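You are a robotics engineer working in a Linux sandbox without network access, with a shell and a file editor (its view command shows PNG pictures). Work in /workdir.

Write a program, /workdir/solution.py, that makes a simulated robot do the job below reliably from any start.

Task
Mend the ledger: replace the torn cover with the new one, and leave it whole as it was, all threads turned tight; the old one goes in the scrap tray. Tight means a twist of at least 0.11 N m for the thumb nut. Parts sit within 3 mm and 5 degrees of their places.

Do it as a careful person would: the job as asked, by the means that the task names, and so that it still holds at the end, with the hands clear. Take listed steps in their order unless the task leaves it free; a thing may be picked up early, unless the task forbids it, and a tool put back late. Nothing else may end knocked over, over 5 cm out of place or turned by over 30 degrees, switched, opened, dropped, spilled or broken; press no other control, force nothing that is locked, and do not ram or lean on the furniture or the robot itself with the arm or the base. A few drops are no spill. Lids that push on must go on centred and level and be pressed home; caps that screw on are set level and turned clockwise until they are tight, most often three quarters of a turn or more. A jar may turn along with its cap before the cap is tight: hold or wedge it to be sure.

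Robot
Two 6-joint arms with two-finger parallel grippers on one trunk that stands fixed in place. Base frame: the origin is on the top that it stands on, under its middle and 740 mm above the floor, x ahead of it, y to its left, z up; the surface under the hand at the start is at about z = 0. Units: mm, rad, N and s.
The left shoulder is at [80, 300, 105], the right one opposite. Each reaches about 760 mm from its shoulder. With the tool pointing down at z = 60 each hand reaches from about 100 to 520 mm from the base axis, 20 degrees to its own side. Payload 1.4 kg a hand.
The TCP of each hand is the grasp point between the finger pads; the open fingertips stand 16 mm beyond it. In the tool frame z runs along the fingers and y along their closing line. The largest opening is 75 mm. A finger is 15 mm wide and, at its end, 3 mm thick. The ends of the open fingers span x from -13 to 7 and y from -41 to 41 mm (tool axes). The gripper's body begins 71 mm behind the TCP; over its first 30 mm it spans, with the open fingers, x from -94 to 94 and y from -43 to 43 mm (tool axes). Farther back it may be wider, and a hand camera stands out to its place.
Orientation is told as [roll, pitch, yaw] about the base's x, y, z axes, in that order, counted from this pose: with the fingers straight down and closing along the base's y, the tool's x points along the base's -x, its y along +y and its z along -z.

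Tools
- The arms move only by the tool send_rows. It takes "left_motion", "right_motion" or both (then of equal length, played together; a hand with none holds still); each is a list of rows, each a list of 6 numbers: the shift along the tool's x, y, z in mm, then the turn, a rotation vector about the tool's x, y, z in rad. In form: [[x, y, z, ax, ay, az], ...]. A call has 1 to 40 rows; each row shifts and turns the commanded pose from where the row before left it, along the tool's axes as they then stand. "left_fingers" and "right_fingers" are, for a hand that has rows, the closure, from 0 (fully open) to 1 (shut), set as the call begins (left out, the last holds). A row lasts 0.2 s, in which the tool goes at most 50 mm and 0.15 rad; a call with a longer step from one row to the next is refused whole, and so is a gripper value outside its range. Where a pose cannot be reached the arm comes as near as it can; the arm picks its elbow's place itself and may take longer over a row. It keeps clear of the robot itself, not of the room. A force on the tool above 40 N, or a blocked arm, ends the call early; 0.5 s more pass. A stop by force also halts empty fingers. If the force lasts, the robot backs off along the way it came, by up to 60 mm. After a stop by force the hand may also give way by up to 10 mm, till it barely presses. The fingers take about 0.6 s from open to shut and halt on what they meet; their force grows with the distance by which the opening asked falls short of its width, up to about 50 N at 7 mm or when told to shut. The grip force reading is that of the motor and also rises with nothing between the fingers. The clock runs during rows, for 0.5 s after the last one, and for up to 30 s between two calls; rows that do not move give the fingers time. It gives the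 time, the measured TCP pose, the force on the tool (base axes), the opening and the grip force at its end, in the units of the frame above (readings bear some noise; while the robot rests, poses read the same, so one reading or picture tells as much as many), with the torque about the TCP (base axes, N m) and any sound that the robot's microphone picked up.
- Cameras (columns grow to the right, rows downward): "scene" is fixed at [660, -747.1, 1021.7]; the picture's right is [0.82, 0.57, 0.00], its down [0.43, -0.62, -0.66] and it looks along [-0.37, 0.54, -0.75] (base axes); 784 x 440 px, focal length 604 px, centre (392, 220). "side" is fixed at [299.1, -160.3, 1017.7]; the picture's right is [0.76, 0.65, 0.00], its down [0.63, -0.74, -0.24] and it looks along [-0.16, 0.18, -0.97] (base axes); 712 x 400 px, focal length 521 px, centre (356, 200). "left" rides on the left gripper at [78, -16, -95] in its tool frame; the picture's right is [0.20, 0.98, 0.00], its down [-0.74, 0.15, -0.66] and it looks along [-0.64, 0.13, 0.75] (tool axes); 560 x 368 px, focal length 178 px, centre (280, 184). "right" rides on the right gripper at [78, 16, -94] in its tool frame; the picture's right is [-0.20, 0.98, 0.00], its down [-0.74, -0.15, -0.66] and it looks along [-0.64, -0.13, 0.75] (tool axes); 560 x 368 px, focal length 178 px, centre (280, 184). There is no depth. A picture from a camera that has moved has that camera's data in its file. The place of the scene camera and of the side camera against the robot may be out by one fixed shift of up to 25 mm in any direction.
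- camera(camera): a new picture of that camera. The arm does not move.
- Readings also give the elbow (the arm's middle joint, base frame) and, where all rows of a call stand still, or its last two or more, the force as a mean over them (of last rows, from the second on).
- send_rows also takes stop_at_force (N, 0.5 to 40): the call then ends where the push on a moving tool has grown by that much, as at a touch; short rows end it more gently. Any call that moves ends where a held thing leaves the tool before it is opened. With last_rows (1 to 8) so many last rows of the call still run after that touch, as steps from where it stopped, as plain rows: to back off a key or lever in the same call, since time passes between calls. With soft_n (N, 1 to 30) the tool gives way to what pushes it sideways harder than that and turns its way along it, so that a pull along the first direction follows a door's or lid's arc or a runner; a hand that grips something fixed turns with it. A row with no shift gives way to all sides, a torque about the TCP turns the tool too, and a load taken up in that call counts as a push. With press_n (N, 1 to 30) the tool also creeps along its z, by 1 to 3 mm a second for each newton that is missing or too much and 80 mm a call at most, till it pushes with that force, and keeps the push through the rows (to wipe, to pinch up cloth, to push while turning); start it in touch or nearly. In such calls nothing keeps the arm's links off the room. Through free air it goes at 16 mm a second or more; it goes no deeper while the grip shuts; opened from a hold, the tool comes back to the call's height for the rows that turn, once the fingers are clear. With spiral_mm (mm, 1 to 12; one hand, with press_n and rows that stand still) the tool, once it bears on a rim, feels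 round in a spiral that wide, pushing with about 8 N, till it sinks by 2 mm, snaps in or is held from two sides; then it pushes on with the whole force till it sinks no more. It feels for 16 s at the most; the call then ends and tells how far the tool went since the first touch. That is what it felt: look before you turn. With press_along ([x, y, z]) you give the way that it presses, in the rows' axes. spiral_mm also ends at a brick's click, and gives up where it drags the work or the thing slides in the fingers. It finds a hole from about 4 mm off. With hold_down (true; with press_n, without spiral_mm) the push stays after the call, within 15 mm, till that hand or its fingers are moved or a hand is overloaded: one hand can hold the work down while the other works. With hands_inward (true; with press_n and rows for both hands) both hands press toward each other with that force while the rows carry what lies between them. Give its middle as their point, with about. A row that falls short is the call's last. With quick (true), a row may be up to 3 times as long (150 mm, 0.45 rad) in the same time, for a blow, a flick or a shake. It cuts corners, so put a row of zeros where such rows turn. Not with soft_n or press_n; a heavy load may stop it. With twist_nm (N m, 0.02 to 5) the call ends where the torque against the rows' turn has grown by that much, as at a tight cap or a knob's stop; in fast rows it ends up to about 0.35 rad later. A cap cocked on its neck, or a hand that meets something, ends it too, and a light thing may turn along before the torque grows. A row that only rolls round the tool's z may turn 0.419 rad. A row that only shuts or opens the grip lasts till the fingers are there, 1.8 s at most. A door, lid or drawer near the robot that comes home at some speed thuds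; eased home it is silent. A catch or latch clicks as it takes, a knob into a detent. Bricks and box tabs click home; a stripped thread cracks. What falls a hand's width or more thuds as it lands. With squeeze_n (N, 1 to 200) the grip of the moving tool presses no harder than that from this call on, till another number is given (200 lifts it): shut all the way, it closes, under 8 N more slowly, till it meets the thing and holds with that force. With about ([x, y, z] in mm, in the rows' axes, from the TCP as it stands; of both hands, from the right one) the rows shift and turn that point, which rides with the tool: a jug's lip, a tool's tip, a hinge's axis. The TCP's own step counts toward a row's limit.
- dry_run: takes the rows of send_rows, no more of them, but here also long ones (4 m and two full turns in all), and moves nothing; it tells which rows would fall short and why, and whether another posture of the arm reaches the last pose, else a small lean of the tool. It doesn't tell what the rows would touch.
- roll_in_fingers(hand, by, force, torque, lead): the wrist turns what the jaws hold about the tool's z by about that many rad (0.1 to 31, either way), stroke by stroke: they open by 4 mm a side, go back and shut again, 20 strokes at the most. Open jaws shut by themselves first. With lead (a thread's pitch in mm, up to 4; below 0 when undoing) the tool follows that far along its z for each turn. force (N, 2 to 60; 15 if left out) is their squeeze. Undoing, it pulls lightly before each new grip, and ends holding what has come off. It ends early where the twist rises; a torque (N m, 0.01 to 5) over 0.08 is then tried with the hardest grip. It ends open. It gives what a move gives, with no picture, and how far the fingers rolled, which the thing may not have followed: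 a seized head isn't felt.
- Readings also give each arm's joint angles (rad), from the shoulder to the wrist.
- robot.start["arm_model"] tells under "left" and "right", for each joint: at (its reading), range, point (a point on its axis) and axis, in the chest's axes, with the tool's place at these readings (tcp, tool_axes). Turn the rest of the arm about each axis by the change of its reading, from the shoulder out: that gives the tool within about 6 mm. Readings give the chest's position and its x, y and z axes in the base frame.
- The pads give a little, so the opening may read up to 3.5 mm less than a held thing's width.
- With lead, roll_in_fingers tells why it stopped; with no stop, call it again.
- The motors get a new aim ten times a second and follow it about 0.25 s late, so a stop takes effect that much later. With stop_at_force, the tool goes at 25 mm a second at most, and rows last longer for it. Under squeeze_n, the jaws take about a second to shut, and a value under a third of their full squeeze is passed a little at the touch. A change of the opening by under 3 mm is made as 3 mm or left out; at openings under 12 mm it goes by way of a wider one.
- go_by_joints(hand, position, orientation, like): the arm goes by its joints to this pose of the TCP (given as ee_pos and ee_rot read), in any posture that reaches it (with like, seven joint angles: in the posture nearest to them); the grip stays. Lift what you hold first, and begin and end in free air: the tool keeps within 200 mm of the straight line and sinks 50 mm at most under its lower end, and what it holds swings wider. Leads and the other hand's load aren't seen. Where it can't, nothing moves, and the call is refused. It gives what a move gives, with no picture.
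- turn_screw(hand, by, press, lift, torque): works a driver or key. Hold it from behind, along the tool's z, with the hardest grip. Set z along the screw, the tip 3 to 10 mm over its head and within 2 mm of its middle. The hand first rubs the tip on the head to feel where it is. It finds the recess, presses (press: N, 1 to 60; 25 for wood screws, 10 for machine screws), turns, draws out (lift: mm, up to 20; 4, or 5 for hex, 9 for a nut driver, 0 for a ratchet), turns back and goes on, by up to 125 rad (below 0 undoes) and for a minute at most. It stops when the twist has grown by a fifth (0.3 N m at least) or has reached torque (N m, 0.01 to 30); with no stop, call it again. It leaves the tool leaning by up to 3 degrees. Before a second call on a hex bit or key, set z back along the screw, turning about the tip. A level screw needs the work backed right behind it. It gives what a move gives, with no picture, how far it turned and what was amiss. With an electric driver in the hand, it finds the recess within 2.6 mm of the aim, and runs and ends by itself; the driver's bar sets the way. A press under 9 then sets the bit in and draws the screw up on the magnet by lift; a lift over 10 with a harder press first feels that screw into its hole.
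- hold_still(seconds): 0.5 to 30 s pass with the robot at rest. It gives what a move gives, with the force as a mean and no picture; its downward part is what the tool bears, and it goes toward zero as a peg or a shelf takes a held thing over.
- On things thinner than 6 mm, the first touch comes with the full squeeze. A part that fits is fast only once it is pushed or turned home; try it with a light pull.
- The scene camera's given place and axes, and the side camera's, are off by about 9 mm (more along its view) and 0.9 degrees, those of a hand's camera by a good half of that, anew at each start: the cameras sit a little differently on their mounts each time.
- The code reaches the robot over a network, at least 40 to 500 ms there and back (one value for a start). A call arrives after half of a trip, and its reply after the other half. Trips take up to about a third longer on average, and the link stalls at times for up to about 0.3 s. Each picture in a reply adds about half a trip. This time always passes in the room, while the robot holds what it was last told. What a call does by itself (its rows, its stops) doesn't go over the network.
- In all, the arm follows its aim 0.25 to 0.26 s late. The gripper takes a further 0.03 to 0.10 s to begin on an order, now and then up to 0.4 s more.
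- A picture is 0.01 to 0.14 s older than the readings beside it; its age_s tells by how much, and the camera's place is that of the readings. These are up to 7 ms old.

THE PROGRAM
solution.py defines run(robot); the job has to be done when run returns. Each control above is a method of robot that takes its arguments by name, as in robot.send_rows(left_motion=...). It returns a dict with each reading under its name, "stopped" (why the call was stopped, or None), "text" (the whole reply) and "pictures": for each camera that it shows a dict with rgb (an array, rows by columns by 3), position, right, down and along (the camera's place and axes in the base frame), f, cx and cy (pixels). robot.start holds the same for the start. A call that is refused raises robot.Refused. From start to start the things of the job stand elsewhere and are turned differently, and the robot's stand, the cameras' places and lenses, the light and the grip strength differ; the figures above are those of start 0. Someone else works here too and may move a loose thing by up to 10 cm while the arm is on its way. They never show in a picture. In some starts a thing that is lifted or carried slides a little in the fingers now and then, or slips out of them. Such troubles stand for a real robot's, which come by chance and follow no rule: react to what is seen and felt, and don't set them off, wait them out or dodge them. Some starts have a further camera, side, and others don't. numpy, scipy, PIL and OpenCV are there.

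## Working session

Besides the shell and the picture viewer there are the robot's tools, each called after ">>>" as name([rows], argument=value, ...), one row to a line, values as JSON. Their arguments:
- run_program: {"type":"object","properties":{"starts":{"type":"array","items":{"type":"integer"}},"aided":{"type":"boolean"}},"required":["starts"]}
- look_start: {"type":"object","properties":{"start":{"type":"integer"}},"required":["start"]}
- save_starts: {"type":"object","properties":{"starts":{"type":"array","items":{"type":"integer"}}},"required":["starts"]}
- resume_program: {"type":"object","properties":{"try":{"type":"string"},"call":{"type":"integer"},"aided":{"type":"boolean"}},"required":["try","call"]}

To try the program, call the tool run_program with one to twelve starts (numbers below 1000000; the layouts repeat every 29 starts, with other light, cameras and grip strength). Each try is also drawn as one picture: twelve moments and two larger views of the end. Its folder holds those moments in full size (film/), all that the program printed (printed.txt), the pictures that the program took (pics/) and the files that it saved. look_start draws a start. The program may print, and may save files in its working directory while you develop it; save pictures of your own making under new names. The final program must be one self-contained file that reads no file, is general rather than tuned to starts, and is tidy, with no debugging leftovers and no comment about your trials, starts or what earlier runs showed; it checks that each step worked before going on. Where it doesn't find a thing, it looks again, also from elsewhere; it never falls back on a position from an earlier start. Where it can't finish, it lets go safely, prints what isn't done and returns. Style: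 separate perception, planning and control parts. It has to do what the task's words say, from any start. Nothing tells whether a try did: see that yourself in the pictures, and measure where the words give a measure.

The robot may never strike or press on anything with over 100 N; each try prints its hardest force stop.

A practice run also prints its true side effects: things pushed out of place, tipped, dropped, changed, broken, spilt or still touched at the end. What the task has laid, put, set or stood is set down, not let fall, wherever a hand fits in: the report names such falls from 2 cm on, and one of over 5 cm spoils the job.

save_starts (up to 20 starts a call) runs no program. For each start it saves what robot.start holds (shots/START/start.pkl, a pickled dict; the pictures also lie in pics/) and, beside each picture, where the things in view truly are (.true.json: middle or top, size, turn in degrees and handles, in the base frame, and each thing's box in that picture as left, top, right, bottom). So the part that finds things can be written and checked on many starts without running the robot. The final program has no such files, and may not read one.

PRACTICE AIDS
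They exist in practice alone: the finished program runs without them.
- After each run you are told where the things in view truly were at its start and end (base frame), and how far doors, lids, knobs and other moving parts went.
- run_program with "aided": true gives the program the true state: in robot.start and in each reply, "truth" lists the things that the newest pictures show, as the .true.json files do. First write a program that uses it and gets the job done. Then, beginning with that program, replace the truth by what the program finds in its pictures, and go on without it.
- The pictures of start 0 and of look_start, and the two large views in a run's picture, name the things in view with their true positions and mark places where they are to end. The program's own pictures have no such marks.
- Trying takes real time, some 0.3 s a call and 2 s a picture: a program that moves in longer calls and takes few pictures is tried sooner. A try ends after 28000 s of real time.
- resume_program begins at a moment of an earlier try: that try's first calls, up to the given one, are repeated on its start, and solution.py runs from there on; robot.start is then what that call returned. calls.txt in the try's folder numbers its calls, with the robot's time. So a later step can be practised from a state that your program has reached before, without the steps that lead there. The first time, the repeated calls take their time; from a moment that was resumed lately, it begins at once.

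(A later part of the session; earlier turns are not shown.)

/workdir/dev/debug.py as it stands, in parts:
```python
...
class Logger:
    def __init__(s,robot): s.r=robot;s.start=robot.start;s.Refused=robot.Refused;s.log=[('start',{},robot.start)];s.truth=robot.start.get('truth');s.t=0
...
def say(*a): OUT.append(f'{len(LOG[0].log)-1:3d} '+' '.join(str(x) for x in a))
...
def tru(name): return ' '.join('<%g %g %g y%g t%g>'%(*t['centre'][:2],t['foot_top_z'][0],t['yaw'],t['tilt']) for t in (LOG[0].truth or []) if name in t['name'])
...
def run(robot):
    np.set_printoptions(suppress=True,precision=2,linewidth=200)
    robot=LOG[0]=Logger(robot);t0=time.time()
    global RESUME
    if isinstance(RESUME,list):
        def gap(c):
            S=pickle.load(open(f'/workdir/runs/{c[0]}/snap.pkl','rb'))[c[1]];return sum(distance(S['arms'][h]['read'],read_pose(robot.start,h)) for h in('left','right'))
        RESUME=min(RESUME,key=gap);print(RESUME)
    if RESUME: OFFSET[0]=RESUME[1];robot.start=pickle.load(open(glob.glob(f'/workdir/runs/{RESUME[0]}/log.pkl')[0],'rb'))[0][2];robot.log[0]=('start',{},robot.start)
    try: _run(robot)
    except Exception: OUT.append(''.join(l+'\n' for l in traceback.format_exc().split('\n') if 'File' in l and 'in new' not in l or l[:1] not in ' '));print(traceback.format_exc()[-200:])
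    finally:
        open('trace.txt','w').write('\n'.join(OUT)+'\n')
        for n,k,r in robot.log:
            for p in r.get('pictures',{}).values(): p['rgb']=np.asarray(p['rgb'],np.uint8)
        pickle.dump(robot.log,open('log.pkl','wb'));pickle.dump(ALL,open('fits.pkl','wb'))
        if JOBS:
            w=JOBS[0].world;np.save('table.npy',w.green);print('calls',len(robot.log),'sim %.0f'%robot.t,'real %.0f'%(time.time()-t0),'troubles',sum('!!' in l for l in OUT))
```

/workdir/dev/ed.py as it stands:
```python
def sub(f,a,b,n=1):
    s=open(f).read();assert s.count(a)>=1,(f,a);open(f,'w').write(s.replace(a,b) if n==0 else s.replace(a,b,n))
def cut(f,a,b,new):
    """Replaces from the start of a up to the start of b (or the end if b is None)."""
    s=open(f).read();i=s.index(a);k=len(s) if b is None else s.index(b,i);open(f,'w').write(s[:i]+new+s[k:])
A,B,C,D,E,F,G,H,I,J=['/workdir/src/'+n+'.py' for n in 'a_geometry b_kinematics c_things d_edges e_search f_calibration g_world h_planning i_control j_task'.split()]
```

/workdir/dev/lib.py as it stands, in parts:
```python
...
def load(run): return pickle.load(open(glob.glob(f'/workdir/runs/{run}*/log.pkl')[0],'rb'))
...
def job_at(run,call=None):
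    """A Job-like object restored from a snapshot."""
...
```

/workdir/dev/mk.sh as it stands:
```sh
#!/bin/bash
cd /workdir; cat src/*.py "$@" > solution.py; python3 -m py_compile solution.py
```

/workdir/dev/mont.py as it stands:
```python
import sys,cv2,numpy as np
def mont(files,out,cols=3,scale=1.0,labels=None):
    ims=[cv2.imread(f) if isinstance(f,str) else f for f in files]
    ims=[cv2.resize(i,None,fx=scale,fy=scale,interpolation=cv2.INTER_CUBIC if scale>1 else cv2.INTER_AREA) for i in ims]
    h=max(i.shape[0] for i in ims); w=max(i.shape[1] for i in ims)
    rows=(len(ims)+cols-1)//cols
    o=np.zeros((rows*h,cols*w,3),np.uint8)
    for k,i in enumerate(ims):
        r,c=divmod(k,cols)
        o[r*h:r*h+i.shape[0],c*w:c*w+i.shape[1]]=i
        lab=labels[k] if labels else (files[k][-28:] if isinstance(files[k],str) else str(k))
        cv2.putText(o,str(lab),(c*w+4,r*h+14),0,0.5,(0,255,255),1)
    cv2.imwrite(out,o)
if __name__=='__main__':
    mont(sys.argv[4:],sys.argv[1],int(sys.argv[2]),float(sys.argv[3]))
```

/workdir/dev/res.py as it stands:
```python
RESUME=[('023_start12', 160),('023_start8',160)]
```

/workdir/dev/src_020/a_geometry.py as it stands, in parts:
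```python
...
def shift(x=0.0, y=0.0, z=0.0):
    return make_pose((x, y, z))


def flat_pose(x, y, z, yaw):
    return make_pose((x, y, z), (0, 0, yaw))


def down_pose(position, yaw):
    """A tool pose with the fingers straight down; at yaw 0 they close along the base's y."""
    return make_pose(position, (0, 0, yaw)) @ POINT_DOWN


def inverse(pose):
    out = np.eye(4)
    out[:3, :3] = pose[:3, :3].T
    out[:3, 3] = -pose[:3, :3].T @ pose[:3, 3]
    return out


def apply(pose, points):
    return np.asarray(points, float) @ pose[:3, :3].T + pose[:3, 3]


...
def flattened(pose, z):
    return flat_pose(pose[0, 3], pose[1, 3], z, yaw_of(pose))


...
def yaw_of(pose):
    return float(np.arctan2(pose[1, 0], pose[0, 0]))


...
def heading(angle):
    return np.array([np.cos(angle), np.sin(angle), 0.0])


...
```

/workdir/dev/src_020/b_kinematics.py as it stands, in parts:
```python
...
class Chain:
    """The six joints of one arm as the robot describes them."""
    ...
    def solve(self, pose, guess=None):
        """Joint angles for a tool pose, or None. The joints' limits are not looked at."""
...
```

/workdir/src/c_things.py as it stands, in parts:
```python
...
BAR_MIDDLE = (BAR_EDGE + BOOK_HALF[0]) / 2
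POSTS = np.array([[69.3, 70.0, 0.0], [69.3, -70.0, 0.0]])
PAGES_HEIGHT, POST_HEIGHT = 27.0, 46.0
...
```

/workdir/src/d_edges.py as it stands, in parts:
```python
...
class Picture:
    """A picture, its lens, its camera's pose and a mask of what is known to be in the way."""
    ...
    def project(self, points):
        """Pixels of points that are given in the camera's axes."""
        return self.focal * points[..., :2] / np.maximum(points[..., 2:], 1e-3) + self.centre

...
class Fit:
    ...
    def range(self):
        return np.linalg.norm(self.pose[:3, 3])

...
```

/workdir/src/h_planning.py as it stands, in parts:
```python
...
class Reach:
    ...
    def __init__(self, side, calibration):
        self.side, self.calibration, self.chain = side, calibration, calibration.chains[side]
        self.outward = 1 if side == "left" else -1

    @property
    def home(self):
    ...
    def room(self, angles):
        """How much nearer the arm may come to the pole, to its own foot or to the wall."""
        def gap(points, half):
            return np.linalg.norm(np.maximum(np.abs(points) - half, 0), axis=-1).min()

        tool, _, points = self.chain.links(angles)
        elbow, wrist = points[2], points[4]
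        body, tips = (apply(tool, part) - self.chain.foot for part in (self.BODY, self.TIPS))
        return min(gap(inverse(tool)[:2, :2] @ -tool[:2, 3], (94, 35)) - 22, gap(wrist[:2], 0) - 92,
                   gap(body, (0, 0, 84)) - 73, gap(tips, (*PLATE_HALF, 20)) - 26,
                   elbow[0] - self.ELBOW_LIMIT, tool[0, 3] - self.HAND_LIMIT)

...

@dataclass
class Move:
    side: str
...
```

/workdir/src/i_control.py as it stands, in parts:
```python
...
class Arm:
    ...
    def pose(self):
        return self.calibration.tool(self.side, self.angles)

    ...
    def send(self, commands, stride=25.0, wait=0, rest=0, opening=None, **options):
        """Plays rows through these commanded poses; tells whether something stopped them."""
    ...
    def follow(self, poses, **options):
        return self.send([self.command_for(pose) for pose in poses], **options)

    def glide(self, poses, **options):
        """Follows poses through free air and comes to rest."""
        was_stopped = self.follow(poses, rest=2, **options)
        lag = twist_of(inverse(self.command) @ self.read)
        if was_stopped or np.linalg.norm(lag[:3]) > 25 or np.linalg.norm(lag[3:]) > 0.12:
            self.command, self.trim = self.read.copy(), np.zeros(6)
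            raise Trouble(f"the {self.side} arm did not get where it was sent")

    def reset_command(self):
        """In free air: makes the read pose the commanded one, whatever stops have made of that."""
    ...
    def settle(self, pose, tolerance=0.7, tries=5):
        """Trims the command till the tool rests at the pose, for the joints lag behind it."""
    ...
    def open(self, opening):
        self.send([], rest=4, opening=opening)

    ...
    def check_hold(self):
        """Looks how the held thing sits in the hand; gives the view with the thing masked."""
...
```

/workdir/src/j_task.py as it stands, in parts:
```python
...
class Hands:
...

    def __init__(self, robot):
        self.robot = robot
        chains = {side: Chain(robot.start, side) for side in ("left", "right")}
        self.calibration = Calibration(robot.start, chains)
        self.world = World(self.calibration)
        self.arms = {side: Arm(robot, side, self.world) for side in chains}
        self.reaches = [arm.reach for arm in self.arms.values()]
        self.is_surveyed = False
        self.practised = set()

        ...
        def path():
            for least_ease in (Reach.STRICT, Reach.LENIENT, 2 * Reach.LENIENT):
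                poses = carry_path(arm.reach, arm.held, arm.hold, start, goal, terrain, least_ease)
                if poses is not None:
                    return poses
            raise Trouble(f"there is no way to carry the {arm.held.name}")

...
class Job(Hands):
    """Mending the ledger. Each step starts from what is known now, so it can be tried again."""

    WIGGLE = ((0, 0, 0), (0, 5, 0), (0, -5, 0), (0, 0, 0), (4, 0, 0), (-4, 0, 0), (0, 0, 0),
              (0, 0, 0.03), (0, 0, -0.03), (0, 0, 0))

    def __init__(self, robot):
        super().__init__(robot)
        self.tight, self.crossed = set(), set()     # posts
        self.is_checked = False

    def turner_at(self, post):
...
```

>>> resume_program(try="023_start12", call=160, aided=true)

```text
start 12: the program ran to its end; ended at 1734 s after 257 calls; force stops 0; side effects: none; picture: runs/024_start12/film.png
truly, at the start (base frame, mm): post-bound ledger middle [257.0, 14.0, 23.0], turned 56.0 degrees; new cover middle [282.0, -265.0, 6.0], turned 74.0 degrees; thumb nut middle [354.0, 32.0, 46.0], turned 56.0 degrees; thumb nut middle [238.0, 110.0, 46.0], turned 56.0 degrees; torn cover middle [257.0, 14.0, 33.0], turned 56.0 degrees; scrap top [305.0, 295.0, 4.0], turned 90.0 degrees; scrap tray middle [305.0, 295.0, 14.0], turned 90.0 degrees; pocket volume middle [305.0, -434.0, 62.0], turned 90.0 degrees; pocket volume middle [305.0, -488.0, 62.0], turned 90.0 degrees; sorting stand middle [305.0, -515.0, 19.0], turned 90.0 degrees; pocket volume middle [305.0, -542.0, 62.0], turned -90.0 degrees; pocket volume middle [305.0, -596.0, 62.0], turned 90.0 degrees
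truly, at the end (base frame, mm): post-bound ledger middle [257.0, 14.0, 23.0], turned 56.0 degrees; new cover middle [259.0, 38.0, 45.0], turned 57.0 degrees; thumb nut middle [393.0, 97.0, 7.0], turned 74.0 degrees; thumb nut middle [326.0, 136.0, 7.0], turned 78.0 degrees; torn cover middle [304.0, 291.0, 10.0], turned 90.0 degrees; scrap top [305.0, 295.0, 4.0], turned 90.0 degrees; pocket volume middle [305.0, -434.0, 62.0], turned 90.0 degrees; pocket volume middle [305.0, -488.0, 62.0], turned 90.0 degrees; scrap tray middle [305.0, 295.0, 14.0], turned 90.0 degrees; pocket volume middle [305.0, -542.0, 62.0], turned -90.0 degrees; sorting stand middle [305.0, -515.0, 19.0], turned 90.0 degrees; pocket volume middle [305.0, -596.0, 62.0], turned 90.0 degrees; teak book case middle [285.0, -760.0, 40.0], turned 90.0 degrees
('023_start12', 160)
there is no way to carry the new cover
Not done: the new cover is not on the ledger; the thumb nuts are not both tight on the new cover
old(*a,**k)
  File "solution.py", line 2020, in fit_new_cover
    if self.seat_cover(arm):
       ~~~~~~~~~~~~~~~^^^^^
  File "solution.py", line 2288, in seat_cover
    raise SystemError
SystemError

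calls 258 sim 1734 real 995 troubles 1
```

```bash
cd /workdir && grep -E "PAT|!!" runs/024_start12/trace.txt | cut -c1-210
```

```text
 44 PAT old [0.35 0.82 0.  ] from [44.48 44.8 ] n 4 [40.3 40.7] 38.5 38.5 37.1 34.3 [ 1.45  0.61 -0.  ] [-0.7 -0.2 -2.5] <257 14 0 y56 t0>
 49 PAT oldc [0.35 0.82 0.  ] from [50.66 50.87] n 3 [44.7 45. ] 43.0 38.7 35.9 [ 1.85  0.66 -0.01] [ 0.3 -0.8 -1.5] <257 14 0 y56 t0>
 57 PAT r5 [0.35 0.82 0.  ] from [49.58 50.03] n 6 [42.2 42.7] 38.1 38.2 38.4 38.7 38.1 37.8 [ 2.27  1.13 -0.01] [1.3 0.6 0.1] <257 14 0 y56 t0>
 61 PAT r8 [0.35 0.82 0.  ] from [44.95 44.93] n 2 [38.9 38.9] 37.3 33.2 [2.29 0.46 0.  ] [ 0.  -1.  -2.1] <257 14 0 y56 t0>
 64 PAT r8deep [0.35 0.82 0.  ] from [48.52 49.13] n 1 [38.1 38.7] 30.9 [1.94 1.92 0.01] [ 0.3 -1.2 -1.7] <257 14 0 y56 t0>
 72 PAT r5light [0.35 0.82 0.  ] from [49.57 49.  ] n 6 [44.8 44.3] 45.7 45.5 46.2 45.6 45.8 45.5 [13.4   5.82  0.01] [2.1 2.4 0.8] <257 14 0 y56 t0>
 80 PAT r8y0 [0.35 0.82 0.  ] from [44.85 44.78] n 6 [44.7 44.7] 45.1 45.3 45.6 45.7 46.3 46.2 [24.65  6.72  0.01] [2.1 1.9 0.7] <257 14 0 y56 t0>
 89 PAT old [-1.3   0.91  0.  ] from [45.1 44.7] n 6 [44.9 44.4] 45.2 45.4 44.9 45.2 45.6 45.3 [0.38 3.4  0.  ] [ 0.5  0.3 -0.8] <257 14 0 y56 t0>
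 97 PAT oldc [-1.3   0.91  0.  ] from [46.32 46.28] n 6 [45.1 44.9] 45.3 45.5 45.2 45.5 45.3 45.4 [13.53 10.24 -0.02] [1.2 1.1 0.2] <257 14 0 y56 t0>
105 PAT r5 [-1.3   0.91  0.  ] from [45.01 45.05] n 6 [44.6 44.8] 45.4 45.2 45.2 45.2 45.5 45.6 [18.42 14.65  0.01] [0.7 2.6 0.7] <257 14 0 y56 t0>
113 PAT r8 [-1.3   0.91  0.  ] from [45.03 44.78] n 6 [44.8 44.6] 45.4 45.4 45.4 45.6 46.0 46.2 [21.97 10.64  0.  ] [ 0.5  1.2 -0.5] <257 14 0 y56 t0>
121 PAT r8deep [-1.3   0.91  0.  ] from [44.78 44.51] n 6 [44.5 44.3] 45.1 45.2 45.3 45.2 45.3 45.4 [18.68 14.29  0.01] [0.8 1.4 2.5] <257 14 0 y56 t0>
129 PAT r5light [-1.3   0.91  0.  ] from [45.5  44.95] n 6 [44.7 44.1] 46.1 47.6 48.2 45.9 45.8 45.6 [10.24 10.14  0.01] [ 1.6  2.  -0.4] <257 14 0 y56 t0>
137 PAT r8y0 [-1.3   0.91  0.  ] from [44.45 45.02] n 6 [44.2 44.8] 45.3 45.0 45.3 45.7 45.6 45.8 [23.03  9.59  0.01] [1.5 2.  0.5] <257 14 0 y56 t0>
146 PAT old [-0.54  0.58  0.  ] from [44.96 44.54] n 6 [45.2 44.8] 44.7 44.8 45.1 44.8 44.8 45.3 [ 2.66  4.   -0.  ] [0.3 0.7 0. ] <257 14 0 y56 t0>
154 PAT oldc [-0.54  0.58  0.  ] from [45.8  45.36] n 6 [44.9 44.5] 45.4 45.6 45.5 45.6 45.4 45.3 [12.66 12.25 -0.03] [-2.3 -2.1 -1.9] <257 14 0 y56 t0>
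162 PAT r5 [-0.54  0.58  0.  ] from [44.75 44.73] n 6 [44.5 44.6] 45.2 45.4 45.3 45.7 45.8 45.7 [21.48 15.01  0.01] [1.2 2.4 0.7] <257 14 0 y56 t0>
170 PAT r8 [-0.54  0.58  0.  ] from [44.77 44.76] n 6 [44.6 44.6] 45.0 45.3 45.6 45.8 46.3 45.7 [18.54  8.89  0.  ] [2.5 2.  0.1] <257 14 0 y56 t0>
178 PAT r8deep [-0.54  0.58  0.  ] from [44.98 44.76] n 6 [44.8 44.6] 44.8 45.2 45.1 45.5 45.4 45.7 [18.   18.08  0.03] [-0.5  2.2  2.8] <257 14 0 y56 t0>
186 PAT r5light [-0.54  0.58  0.  ] from [45.23 44.6 ] n 6 [45.1 44.3] 46.1 47.5 50.4 48.2 46.3 45.5 [15.11  9.5   0.02] [ 1.6  0.9 -0.4] <257 14 0 y56 t0>
194 PAT r8y0 [-0.54  0.58  0.  ] from [44.84 44.93] n 6 [44.6 44.8] 44.6 45.3 45.3 45.6 46.0 45.8 [24.3   9.75  0.01] [1.6 2.1 0.8] <257 14 0 y56 t0>
203 PAT old [0.29 0.03 0.  ] from [45.03 44.58] n 6 [44.8 44.4] 45.0 45.1 45.3 45.2 45.3 44.9 [2.02 3.3  0.  ] [-0.1 -0.8 -1.6] <257 14 0 y56 t0>
211 PAT oldc [0.29 0.03 0.  ] from [45.67 45.63] n 6 [45. 45.] 45.2 45.3 45.6 45.3 45.3 45.4 [16.72 12.75 -0.01] [-0.8 -0.4 -0.8] <257 14 0 y56 t0>
219 PAT r5 [0.29 0.03 0.  ] from [44.78 44.75] n 6 [44.5 44.5] 45.2 45.4 45.7 45.2 45.3 45.7 [19.93 14.53  0.03] [2.1 1.8 0.4] <257 14 0 y56 t0>
227 PAT r8 [0.29 0.03 0.  ] from [44.76 44.72] n 6 [44.6 44.6] 45.4 45.3 45.4 45.8 45.8 46.3 [23.92 10.48  0.01] [2.1 2.5 0.6] <257 14 0 y56 t0>
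235 PAT r8deep [0.29 0.03 0.  ] from [44.88 44.8 ] n 6 [44.6 44.6] 44.8 45.1 45.2 45.2 45.4 45.2 [19.08 13.33  0.04] [ 0.4 -0.3  1.2] <257 14 0 y56 t0>
243 PAT r5light [0.29 0.03 0.  ] from [44.95 44.53] n 6 [44.7 44.3] 45.9 45.3 47.5 47.7 46.0 45.9 [16.48 11.27  0.03] [ 0.5  1.7 -0.7] <257 14 0 y56 t0>
251 PAT r8y0 [0.29 0.03 0.  ] from [44.46 44.95] n 6 [44.2 44.8] 45.1 45.3 45.3 45.5 45.8 45.7 [25.02 11.22  0.01] [2.1 1.4 0.9] <257 14 0 y56 t0>
252 !! trouble there is no way to carry the new cover
```

```bash
cd /workdir && grep -l "spiral_mm=" runs/*/solution.py | tr '\n' ' '; grep -h -A1 "spiral_mm" runs/*/trace.txt | cut -c1-330 | head -30
```

```text
runs/011_start4/solution.py runs/012_start4/solution.py runs/013_start4/solution.py runs/013_start5/solution.py 
```

```bash
cd /workdir && grep -n -B12 -A14 "spiral_mm=" runs/013_start5/solution.py | head -60; cd dev; python3 - <<'E'
from lib import *
for run in('011_start4','012_start4','013_start4','013_start5'):
    try: L=load(run)
    except Exception as e: print(run,e);continue
    for i,(n,k,r) in enumerate(L):
        if 'spiral_mm' in k or 'press_n' in k:
            print(run,i,{a:b for a,b in k.items() if 'motion' not in a},r['time'],[l for l in r['text'].split('\n') if not l.startswith(('left_','right_','chest','time'))],r['left_ee_pos'],r['right_ee_pos'])
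E
```

```text
1614-        self.seat_cover(arm)
1615-
1616-    def seat_cover(self, arm):
1617-        world = self.world
1618-
1619-        def tool_at(z):
1620-            return flattened(world.ledger.pose, z) @ inverse(arm.hold)
1621-
1622-        arm.glide([tool_at(POST_HEIGHT + 10), tool_at(POST_HEIGHT + 6)], stride=8)
1623-        arm.settle(tool_at(POST_HEIGHT + 3), 0.5, 8)
1624-        arm.feel(tool_at(POST_HEIGHT - 10), 5, stride=1.5)
1625-        if (arm.pose @ arm.hold @ shift(BAR_MIDDLE))[2, 3] > POST_HEIGHT - 4:
1626:            arm.send([], rest=3, press_n=8, spiral_mm=4)
1627-            arm.command = arm.read.copy()
1628-        arm.feel(tool_at(PAGES_HEIGHT - 5), 6)
1629-        cover = arm.let_go()
1630-        cover.pose = flattened(world.ledger.pose, PAGES_HEIGHT)
1631-        dress_cover(cover, True)
1632-        arm.open(40)
1633-        self.rise(arm)
1634-        self.look(arm, cover)
1635-
1636-    def put_nut_on(self, post):
1637-        world, cover, nut = self.world, self.world.new, self.world.nuts[post]
1638-        arm, (low, high) = self.post_arm(cover, post)
1639-        yaw = tool_yaw(nut_grips(arm.reach, nut.pose[:3, 3], world.terrain(nut))[0])
1640-        self.pick(arm, nut, lambda: down_pose(nut.pose[:3, 3] + (0, 0, NUT_GRIP), yaw), 42, 30)
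```

```bash
cd /workdir && cat > dev/exp.py <<'E'
def seat_cover(self, arm):
    def tool_at(z, x=0.0, y=0.0, turn=0.0):
        return (flattened(self.world.ledger.pose, z) @ flat_pose(BAR_MIDDLE + x, y, 0, turn) @ shift(-BAR_MIDDLE) @ inverse(hold))
    def holes(): return apply(arm.pose @ arm.hold, POSTS)[:, 2]
    def place():
        p=inverse(self.world.ledger.pose)@arm.pose@hold;return np.r_[apply(p,(BAR_MIDDLE,0,0))[:2]-(BAR_MIDDLE,0),yaw_of(p)]
    hold = arm.hold
    arm.glide([tool_at(POST_HEIGHT + 10), tool_at(POST_HEIGHT + 6)], stride=8)
    arm.check_hold();hold = arm.hold
    for bias in ((-1,0,0),(2,-2,0),(1,3,.008)):
      for method in 'BA':
        arm.settle(tool_at(POST_HEIGHT + 3,*bias), 0.7, 4)
        arm.follow([tool_at(POST_HEIGHT - 10,*bias)], stride=1.5, rest=1)
        say('PAT',method,bias,holes(),place())
        centre=np.array(bias,float)
        for count in range(7 if method=='B' else 3):
            if holes().max()<29.5: break
            t=LOG[0].t
            if method=='A':
                arm.send([],rest=3,press_n=8,spiral_mm=5);arm.command=arm.read.copy()
            else:
                if holes().max()>43.5: centre-=0.7*(place()-bias)
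                ks=np.arange(6)+6*count;a=ks*np.pi+0.5*ks+0.35*np.sin(2*ks)
                arm.follow([tool_at(holes().mean()-11,*(centre+s)) for s in np.r_[np.c_[7*np.cos(a),7*np.sin(a),.02*np.sin(1.7*ks)],[[0,0,0]]]],stride=2.8,rest=1)
            say('PAT   ',holes(),place(),arm.force,'%.0fs'%(LOG[0].t-t))
        arm.trim=np.zeros(6)
        for z in (45,62): arm.follow([tool_at(z,*place())],stride=3,rest=1)
        arm.reset_command();arm.check_hold();hold=arm.hold;say('PAT end',holes(),tru('ledger'))
    raise Enough
Job.seat_cover=seat_cover
Job.finish=lambda s:None
E
sed -i 's/    except Exception: OUT.append/    except Enough: pass\n    except Exception: OUT.append/' dev/debug.py
dev/mk.sh dev/debug.py dev/res.py dev/exp.py
```

```text
(no output)
```

>>> resume_program(try="023_start12", call=160, aided=true)

```text
start 12: the program ran to its end; ended at 920 s after 108 calls; force stops 0; side effects: lg cover is still touched; picture: runs/025_start12/film.png
truly, at the start (base frame, mm): post-bound ledger middle [257.0, 14.0, 23.0], turned 56.0 degrees; new cover middle [282.0, -265.0, 6.0], turned 74.0 degrees; thumb nut middle [354.0, 32.0, 46.0], turned 56.0 degrees; thumb nut middle [238.0, 110.0, 46.0], turned 56.0 degrees; torn cover middle [257.0, 14.0, 33.0], turned 56.0 degrees; scrap top [305.0, 295.0, 4.0], turned 90.0 degrees; scrap tray middle [305.0, 295.0, 14.0], turned 90.0 degrees; pocket volume middle [305.0, -434.0, 62.0], turned 90.0 degrees; pocket volume middle [305.0, -488.0, 62.0], turned 90.0 degrees; sorting stand middle [305.0, -515.0, 19.0], turned 90.0 degrees; pocket volume middle [305.0, -542.0, 62.0], turned -90.0 degrees; pocket volume middle [305.0, -596.0, 62.0], turned 90.0 degrees
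truly, at the end (base frame, mm): post-bound ledger middle [259.0, 14.0, 23.0], turned 56.0 degrees; new cover middle [262.0, 14.0, 49.0], turned 57.0 degrees; thumb nut middle [393.0, 97.0, 7.0], turned 74.0 degrees; thumb nut middle [326.0, 136.0, 7.0], turned 78.0 degrees; torn cover middle [304.0, 291.0, 10.0], turned 90.0 degrees; scrap top [305.0, 295.0, 4.0], turned 90.0 degrees; scrap tray middle [305.0, 295.0, 14.0], turned 90.0 degrees
('023_start12', 160)
calls 109 sim 919 real 327 troubles 0
```

```bash
cd /workdir && grep -E "PAT|!!|text" runs/025_start12/trace.txt | cut -c1-250
```

```text
 37 PAT B (-1, 0, 0) [42.46 43.  ] [-0.5  -1.03  0.  ]
 38 PAT    [30.37 30.46] [-0.04 -0.75  0.  ] [-1.9 -2.1 -2. ] 7s
 39 PAT    [24.72 25.14] [-0.11 -0.83 -0.  ] [-1.8 -1.1 -0.3] 8s
 43 PAT end [59.58 58.74] <257 14 0 y56 t0>
 48 PAT A (-1, 0, 0) [40.58 41.03] [0.66 0.11 0.  ]
 49    text the right tool went since the first touch: [0.2, 0.0, -0.3]
 49 PAT    [37.33 34.44] [ 1.33 -0.37  0.01] [-0.48 -2.17  7.87] 18s
 50    text the right tool went since the first touch: [0.2, -0.1, -0.5]
 50 PAT    [38.2  32.81] [ 1.85 -0.79  0.01] [-1.64 -1.61  8.61] 17s
 51    text the right tool went since the first touch: [2.3, -0.6, -12.1]
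 51 PAT    [29.19 20.51] [ 1.33 -0.7   0.01] [-2.74 -1.08  8.21] 12s
 55 PAT end [55.26 63.67] <258 14 0 y56 t0>
 60 PAT B (2, -2, 0) [44.58 43.94] [ 3.35 -2.98  0.  ]
 61 PAT    [44.76 43.8 ] [ 3.71 -2.6   0.01] [1.2 1.5 1.4] 7s
 62 PAT    [39.44 38.24] [ 1.14 -2.21 -0.01] [ 0.  -1.7 -2.6] 7s
 63 PAT    [31.29 29.91] [ 0.89 -2.26 -0.01] [ 0.9  0.7 -0.5] 8s
 64 PAT    [27.23 26.  ] [ 0.87 -2.32 -0.01] [-2.7 -4.5 -2.5] 8s
 68 PAT end [58.06 58.24] <259 14 0 y56 t0>
 73 PAT A (2, -2, 0) [44.71 45.33] [ 4.41 -1.16  0.  ]
 74    text the right tool went since the first touch: [0.4, 0.0, 0.3]
 74 PAT    [47.83 39.09] [ 6.07 -2.14  0.01] [-0.76 -1.47  7.94] 18s
 75    text the right tool went since the first touch: [0.3, -0.3, -0.3]
 75 PAT    [46.89 39.83] [ 5.86 -4.15  0.01] [-1.79 -0.92  8.64] 17s
 76    text the right tool went since the first touch: [0.3, -0.5, -0.2]
 76 PAT    [46.38 40.54] [ 5.28 -4.94  0.  ] [-1.62 -1.07  8.61] 17s
 80 PAT end [45.1 46. ] <259 14 0 y56 t0>
 85 PAT B (1, 3, 0.008) [44.8  44.05] [2.83 3.85 0.01]
 86 PAT    [44.78 43.79] [1.68 4.45 0.02] [1.1 1.3 4.1] 7s
 87 PAT    [44.97 43.76] [ 0.57  4.89 -0.  ] [-1.7 -2.3  0.9] 7s
 88 PAT    [45.68 43.6 ] [0.49 4.69 0.01] [1.3 0.8 2.6] 7s
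 89 PAT    [45.25 43.21] [1.46 4.58 0.01] [-2.  -1.5  1.5] 7s
 90 PAT    [45.9  43.71] [1.42 3.48 0.  ] [0.6 0.5 3. ] 7s
 91 PAT    [45.82 43.35] [0.36 4.11 0.02] [3.2 3.6 3. ] 8s
 92 PAT    [46.1  42.58] [0.82 0.73 0.01] [ 0.7 -0.2  1.9] 7s
 96 PAT end [58.6  60.43] <259 14 0 y56 t0>
101 PAT A (1, 3, 0.008) [44.67 44.02] [1.9  4.57 0.01]
102    text the right tool went since the first touch: [2.2, -0.6, 0.5]
102 PAT    [49.67 37.62] [4.25 1.09 0.02] [-0.66 -0.67  7.97] 17s
103    text the right tool went since the first touch: [0.2, -0.7, -0.3]
103 PAT    [48.86 39.12] [ 3.19 -1.1   0.  ] [-1.69 -0.51  8.79] 17s
104    text the right tool went since the first touch: [0.2, -0.5, -0.1]
104 PAT    [47.76 39.27] [ 2.89 -1.82  0.  ] [-1.64 -0.86  8.78] 17s
108 PAT end [39.8  44.51] <259 14 0 y56 t0>
```

```bash
cd /workdir && python3 - <<'E'
import sys;sys.path.insert(0,'dev')
from ed import *
cut(J,"    def seat_cover","    def put_nut_on",'''    def seat_cover(self, arm):
        """Lowers the held cover and rubs it home over the posts and their ledges; tells whether it got there."""
        def tool_at(z, x=0.0, y=0.0, turn=0.0):
            return (flattened(self.world.ledger.pose, z) @ flat_pose(BAR_MIDDLE + x, y, 0, turn)
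                    @ shift(-BAR_MIDDLE) @ inverse(hold))

        hold = arm.hold
        arm.glide([tool_at(POST_HEIGHT + 10), tool_at(POST_HEIGHT + 6)], stride=8)
        arm.check_hold()
        hold, centre = arm.hold, np.zeros(3)
        arm.settle(tool_at(POST_HEIGHT + 3), 0.5, 8)
        arm.follow([tool_at(POST_HEIGHT - 10)], stride=1.5, rest=1)
        for count in range(12):
            cover = inverse(self.world.ledger.pose) @ arm.pose @ arm.hold
            holes = apply(cover, POSTS)
            if holes[:, 2].max() > POST_HEIGHT - 2.5:
                if count >= 5:
                    break
                centre -= 0.7 * np.r_[(holes - POSTS).mean(0)[:2], yaw_of(cover)]
            is_home = holes[:, 2].max() < PAGES_HEIGHT + 2.5
            strokes = centre + rubbing_strokes(count) * (0.4 if is_home else 1.0)
            arm.follow([tool_at(holes[:, 2].mean() - 11, *stroke) for stroke in strokes], stride=2.8, rest=1)
            if is_home:
                return True
            arm.check_hold()
        return False

''')
cut(J,"    WIGGLE = ","    def __init__(self, robot):\n        super()","")
sub(H,"@dataclass\nclass Move:",'''def rubbing_strokes(count):
    """The ends (x, y, yaw) of a few strokes across a middle, in other directions at each count."""
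    k = 6 * count + np.arange(6)
    angles = k * (np.pi + 0.5) + 0.35 * np.sin(2 * k)
    return np.r_[np.c_[7 * np.cos(angles), 7 * np.sin(angles), 0.02 * np.sin(1.7 * k)], np.zeros((1, 3))]


@dataclass
class Move:''')
E
cd dev; python3 - <<'E'
from lib import *
L=load('023_start2');j=job_at('023_start2',22)
for i in range(79,90):
    n,k,r=L[i]
    if n=='camera': continue
    q=np.array(r['left_joint angles'])[Chain.JOINTS]
    print(i,r['left_ee_pos'],r['left_ee_rot'],q,'room %.0f'%j.reaches[0].room(q),r['left_elbow'],[l for l in r['text'].split('\n') if not l.startswith(('left_','right_','chest','time'))])
E
```

```text
79 [210.2, 195.0, 81.6] [-0.038, -0.023, 1.251] [ 0.39 -0.41  2.32  1.19  1.6   1.64] room 47 [-18.0, 332.1, 348.1] ["left joints allow a turn about the tool's z of: [4.014, -0.349]"]
80 [209.6, 194.7, 79.1] [-0.037, -0.017, 1.253] [ 0.39 -0.4   2.33  1.19  1.59  1.64] room 48 [-17.0, 331.8, 347.8] ["left joints allow a turn about the tool's z of: [4.014, -0.349]"]
81 [213.5, 245.6, 31.7] [0.021, -0.033, -0.323] [ 0.35 -0.22  2.39  0.94  1.59  0.03] room 75 [24.9, 313.2, 363.1] ["left hand out of reach, approached as far as the arm can: row 24 (row 24: the arm would meet the robot's body; short by 2.0 mm and 0.052 rad)", "left joints allow a turn about the tool's z of: [0.0, -2.269]"]
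83 [213.5, 245.6, 31.7] [0.019, -0.035, -0.323] [ 0.35 -0.22  2.39  0.93  1.59  0.03] room 75 [24.9, 313.2, 363.1] ["left hand out of reach, approached as far as the arm can: row 2 (row 2: the arm would meet the robot's body; short by 3.0 mm and 0.017 rad)", "left joints allow a turn about the tool's z of: [0.0, -2.269]"]
84 [213.5, 245.6, 31.6] [0.019, -0.035, -0.323] [ 0.35 -0.22  2.39  0.93  1.59  0.03] room 75 [24.9, 313.2, 363.1] ["left joints allow a turn about the tool's z of: [0.0, -2.269]"]
85 [213.5, 245.6, 31.6] [0.019, -0.035, -0.324] [ 0.35 -0.22  2.39  0.93  1.59  0.03] room 75 [24.9, 313.2, 363.1] ["left hand out of reach, approached as far as the arm can: row 2 (row 2: the arm would meet the robot's body; short by 3.0 mm and 0.0 rad)", "left joints allow a turn about the tool's z of: [0.0, -2.269]"]
86 [213.5, 245.6, 31.6] [0.019, -0.035, -0.324] [ 0.35 -0.22  2.39  0.93  1.59  0.03] room 75 [24.9, 313.2, 363.1] ["left joints allow a turn about the tool's z of: [0.0, -2.269]"]
87 [213.5, 245.6, 31.6] [0.019, -0.035, -0.324] [ 0.35 -0.22  2.39  0.93  1.59  0.03] room 75 [24.9, 313.2, 363.1] ["left joints allow a turn about the tool's z of: [0.0, -2.269]"]
88 [213.4, 245.4, 31.6] [0.021, -0.035, -0.324] [ 0.36 -0.22  2.39  0.93  1.59  0.03] room 74 [24.9, 313.2, 363.1] ["left joints allow a turn about the tool's z of: [0.0, -2.269]"]
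89 [214.7, 242.2, 96.8] [0.014, -0.032, -0.276] [ 0.35 -0.27  2.16  1.22  1.59  0.08] room 78 [14.2, 317.0, 360.1] ["left joints allow a turn about the tool's z of: [2.269, -2.094]"]
```

```bash
cd /workdir; cat runs/022_start2/printed.txt | cut -c1-150; cd dev; python3 - <<'E'
from lib import *
j=job_at('023_start2',0);r=j.reaches[0];ch=r.chain
for z in (17.5,40,60,82,105):
    line=f'z{z} b0: '
    for roll in np.arange(-2,2.01,.25):
        for rad in range(250,60,-2):
            q=ch.solve(down_pose(ch.foot+rad*heading(0)+(0,0,z),roll))
            if q is None or r.room(q)<0: break
        line+=' %3d '%rad
    print(line)
E
```

```text
z17.5 b0:  125 116 115 112 107 129 157 166 167 143 115  97 108 115 118 120 126
z40 b0:  127 120 118 117 112 124 152 161 161 134  86  99 111 117 120 122 129
z60 b0:  122 113 115 115 109 116 142 152 152 121  86  98 109 115 117 116 123
z82 b0:  115 105 107 105 104  95 119 128 128  90  86  95 104 107 108 108 118
z105 b0:  103  97  98  97  97  92  90 104 107  77  86  92  98 100  99 100 105
z17.5 b-1.0:  167 156 142 134 132 134 161 167 164 138 113  97 109 116 133 140 140
z40 b-1.0:  140 142 136 127 122 126 155 162 159 128  99 100 112 118 124 130 133
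z60 b-1.0:  126 126 126 121 119 122 144 152 149 114  99  99 109 115 119 122 128
z82 b-1.0:  121 107 106 105 100  93 117 127 125  79  88  96 104 108 108 111 121
z105 b-1.0:  108  98  97  96  94  90  89 104 103  79  86  93  98  99  99 102 110
z17.5 b-1.4:  ??? ??? ??? ??? ??? ??? ??? 167 165 140 124 132 145 154 158 157 158
z40 b-1.4:  ??? ??? ??? 148 ??? ??? 247 160 159 130 124 132 141 147 148 148 153
z60 b-1.4:  ??? ??? 140 144 141 137 138 150 148 115 124 131 138 143 144 144 147
z82 b-1.4:  ??? ??? 106 105 102  96 108 124 124  78  86  96 103 107 107 110 121
z105 b-1.4:  ??? ???  97  98  96  94  83  98  97  80  86  93  97  99  99 101 108
z17.5 b0:  124  120  118  122  122  116  104   90   74   90  104  116  122  122  118  120  124 
z40 b0:  126  116  114  118  118  112  100   86   78   86  100  112  118  118  114  116  126 
z60 b0:  128  116  104  108  106  100   88   82   80   82   88  100  106  108  104  116  130 
z82 b0:  130  116  104   96   90   86   84   82   82   82   84   86   90   96  104  116  130 
z105 b0:  128  114  102   94   88   86   84   82   82   82   84   86   88   94  102  114  128 
```

```bash
cd /workdir && python3 - <<'E'
import sys;sys.path.insert(0,'dev')
from ed import *
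sub(H,"""        self.outward = 1 if side == "left" else -1
""","""        self.outward = 1 if side == "left" else -1
        self.body = np.vstack([self.BODY, (94, -16 * self.outward, -68)])      # with its camera
""")
sub(H,"for part in (self.BODY, self.TIPS))","for part in (self.body, self.TIPS))")
E
cd dev; python3 - <<'E'
from lib import *
j=job_at('023_start2',0);r=j.reaches[0];ch=r.chain
for z in (17.5,40,60,82,105):
    line=f'z{z} b0: '
    for roll in np.arange(-2,2.01,.25):
        for rad in range(250,60,-2):
            q=ch.solve(down_pose(ch.foot+rad*heading(0)+(0,0,z),roll))
            if q is None or r.room(q)<0: break
        line+=' %3d '%rad
    print(line)
E
cat plan_all.py
```

```text
z17.5 b0:  124  120  118  122  122  130  156  166  164  148  116  116  122  122  118  120  124 
z40 b0:  126  116  114  118  118  124  150  162  160  144  110  112  118  118  114  116  126 
z60 b0:  128  116  104  108  106  104  138  152  150  130   88  100  106  108  104  116  130 
z82 b0:  130  116  104   96   90   86   92  124  120   82   84   86   90   96  104  116  130 
z105 b0:  128  114  102   94   88   86   84   82   82   82   84   86   88   94  102  114  128 
"""Plans the whole job on true poses for each layout."""
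from lib import *
def world_for(s):
    st=pickle.load(open(f'/workdir/shots/{s}/start.pkl','rb'));T=json.load(open(f'/workdir/shots/{s}/pics/000_scene.true.json'))['things']
    ch={h:Chain(st,h) for h in('left','right')};cal=Calibration(st,ch);w=World(cal)
    g=lambda n:[t for t in T if t['name']==n]
    w.torn.pose=flattened(true_pose(g('torn cover')[0]),27);w.ledger.pose=flattened(w.torn.pose,0);w.new.pose=flattened(true_pose(g('new cover')[0]),0);w.tray.pose=flattened(true_pose(g('scrap tray')[0]),0)
    p=Picture(st['pictures']['scene']);m=w.plan.tinted(p,0,['green'])[0]>0;m=ndimage.binary_opening(m,iterations=2);P=w.plan.places
    front=np.percentile(P[m][:,0],99.7);bk=max(g('pocket volume'),key=lambda t:t['centre'][1])['centre']
    t=(P[...,0]<front)&(P[...,1]<w.tray.pose[1,3]+165)
    t&=~((np.abs(P[...,0]-80)<40)&(np.abs(np.abs(P[...,1])-300)<100));t&=np.hypot(P[...,0]+20,P[...,1])>75
    t&=~((np.abs(P[...,0]-bk[0]-10)<90)&(P[...,1]<bk[1]+25));w.green=t
    return w,{h:Reach(h,cal) for h in ch},front
def job(s):
    w,R,front=world_for(s);rs=list(R.values());out=f'{s:2d} f{front:.0f}';sw=[]
    for post in(0,1):
        k=plan_sweep(rs,w.cover,post,w.terrain());sw.append(k)
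        if k is None: return out+' NO SWEEP'
        out+=f' {k.side[0]}{k.high-k.low:.1f}';w.note_nut(post,None);hold=shift(z=NUT_GRIP)@POINT_DOWN
        start=down_pose((*w.post_place(post)[:2],51+NUT_GRIP),k.high)@hold
        r=nut_rest(R[k.side],R[k.side],w.nuts[post],hold,start,w.terrain(),w.new.pose[:2,3])
        if r is None: return out+' NO REST'
        w.nuts[post].pose=r;out+=' (%.0f,%.0f r%.0f)'%(*r[:2,3],w.terrain(w.nuts[post]).elbow_room(r[None,:3,3]))
    goals=[w.tray.pose@flat_pose(0,0,TRAY_FLOOR,t)@shift(x=-4) for t in(0,np.pi)]
    for cover,goals in((w.torn,goals),(w.new,[flattened(w.ledger.pose,27)])):
        for n in range(3):
            m=plan_cover_move(rs,cover,goals,w.terrain(cover))
            if m is None: return out+f' NO MOVE {cover.name}'
            dress_cover(cover);cover.pose=m.goal;cover.level=m.goal[2,3];out+=' '+m.side[0].upper()
            if m.is_last: break
            out+='(%.0f,%.0f r%.0f)'%(*m.goal[:2,3],w.terrain(cover).elbow_room(apply(m.goal,cover.underside())))
        out+=' |'
    w.note_on_ledger(w.new)
    for post in(0,1):
        k=plan_sweep(rs,w.cover,post,w.terrain());nut=w.nuts[post];gr=list(nut_grips(R[k.side],nut.pose[:3,3],w.terrain(nut),.05))
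        if not gr: return out+' NO NUT GRIP'
        start=flattened(gr[0]@hold,0);nut.pose=None
        ok=carry_path(R[k.side],nut,hold,start,flat_pose(*w.post_place(post)[:2],POST_HEIGHT+16,k.view),w.terrain());out+=' ok' if ok else ' NO CARRY';w.note_nut(post,39)
    v=[len(list(viewing_poses(min(rs,key=lambda r:np.linalg.norm(r.chain.foot-p)),p,w.terrain()))) for p in(w.tray.pose[:3,3],w.ledger.pose[:3,3])]
    return out+f' views {v}'
if __name__=='__main__':
    from multiprocessing import Pool
    with Pool(2) as P:
        for l in P.imap(job,[int(a) for a in sys.argv[1:]] or range(29)): print(l,flush=True)
```

```bash
cd /workdir/dev; cat mont.py; cat > q7.py <<'E'
from lib import *
ims=[];lab=[]
for run,calls in (('023_start6',(131,133,135,141,148,370,372,379)),('023_start7',(303,305,313,318)),('023_start6',(83,286,288,125))):
    L=load(run);F=pickle.load(open(f'/workdir/runs/{run}/fits.pkl','rb'))
    for c in calls:
        fs=[f for f in F if f['call']==c and len(f['edges']['points'])==48]
        if not fs: continue
        f=max(fs,key=lambda f:f['matched']);p=Picture(list(L[c][2]['pictures'].values())[0]);u=p.project(apply(f['pose'],(0,0,8))).astype(int)
        im=np.pad(p.rgb,((60,60),(60,60),(0,0)))[u[1]+24:u[1]+96,u[0]+24:u[0]+96]
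        ims.append(cv2.resize(im.astype(np.uint8)[:,:,::-1],None,fx=4,fy=4,interpolation=cv2.INTER_CUBIC));lab.append(f'{run[9:]}:{c} r{np.linalg.norm(f["pose"][:3,3]):.0f}')
mont(ims,'/workdir/view/m.png',5,1,lab)
E
python3 q7.py
```

```text
import sys,cv2,numpy as np
def mont(files,out,cols=3,scale=1.0,labels=None):
    ims=[cv2.imread(f) if isinstance(f,str) else f for f in files]
    ims=[cv2.resize(i,None,fx=scale,fy=scale,interpolation=cv2.INTER_CUBIC if scale>1 else cv2.INTER_AREA) for i in ims]
    h=max(i.shape[0] for i in ims); w=max(i.shape[1] for i in ims)
    rows=(len(ims)+cols-1)//cols
    o=np.zeros((rows*h,cols*w,3),np.uint8)
    for k,i in enumerate(ims):
        r,c=divmod(k,cols)
        o[r*h:r*h+i.shape[0],c*w:c*w+i.shape[1]]=i
        lab=labels[k] if labels else (files[k][-28:] if isinstance(files[k],str) else str(k))
        cv2.putText(o,str(lab),(c*w+4,r*h+14),0,0.5,(0,255,255),1)
    cv2.imwrite(out,o)
if __name__=='__main__':
    mont(sys.argv[4:],sys.argv[1],int(sys.argv[2]),float(sys.argv[3]))
```

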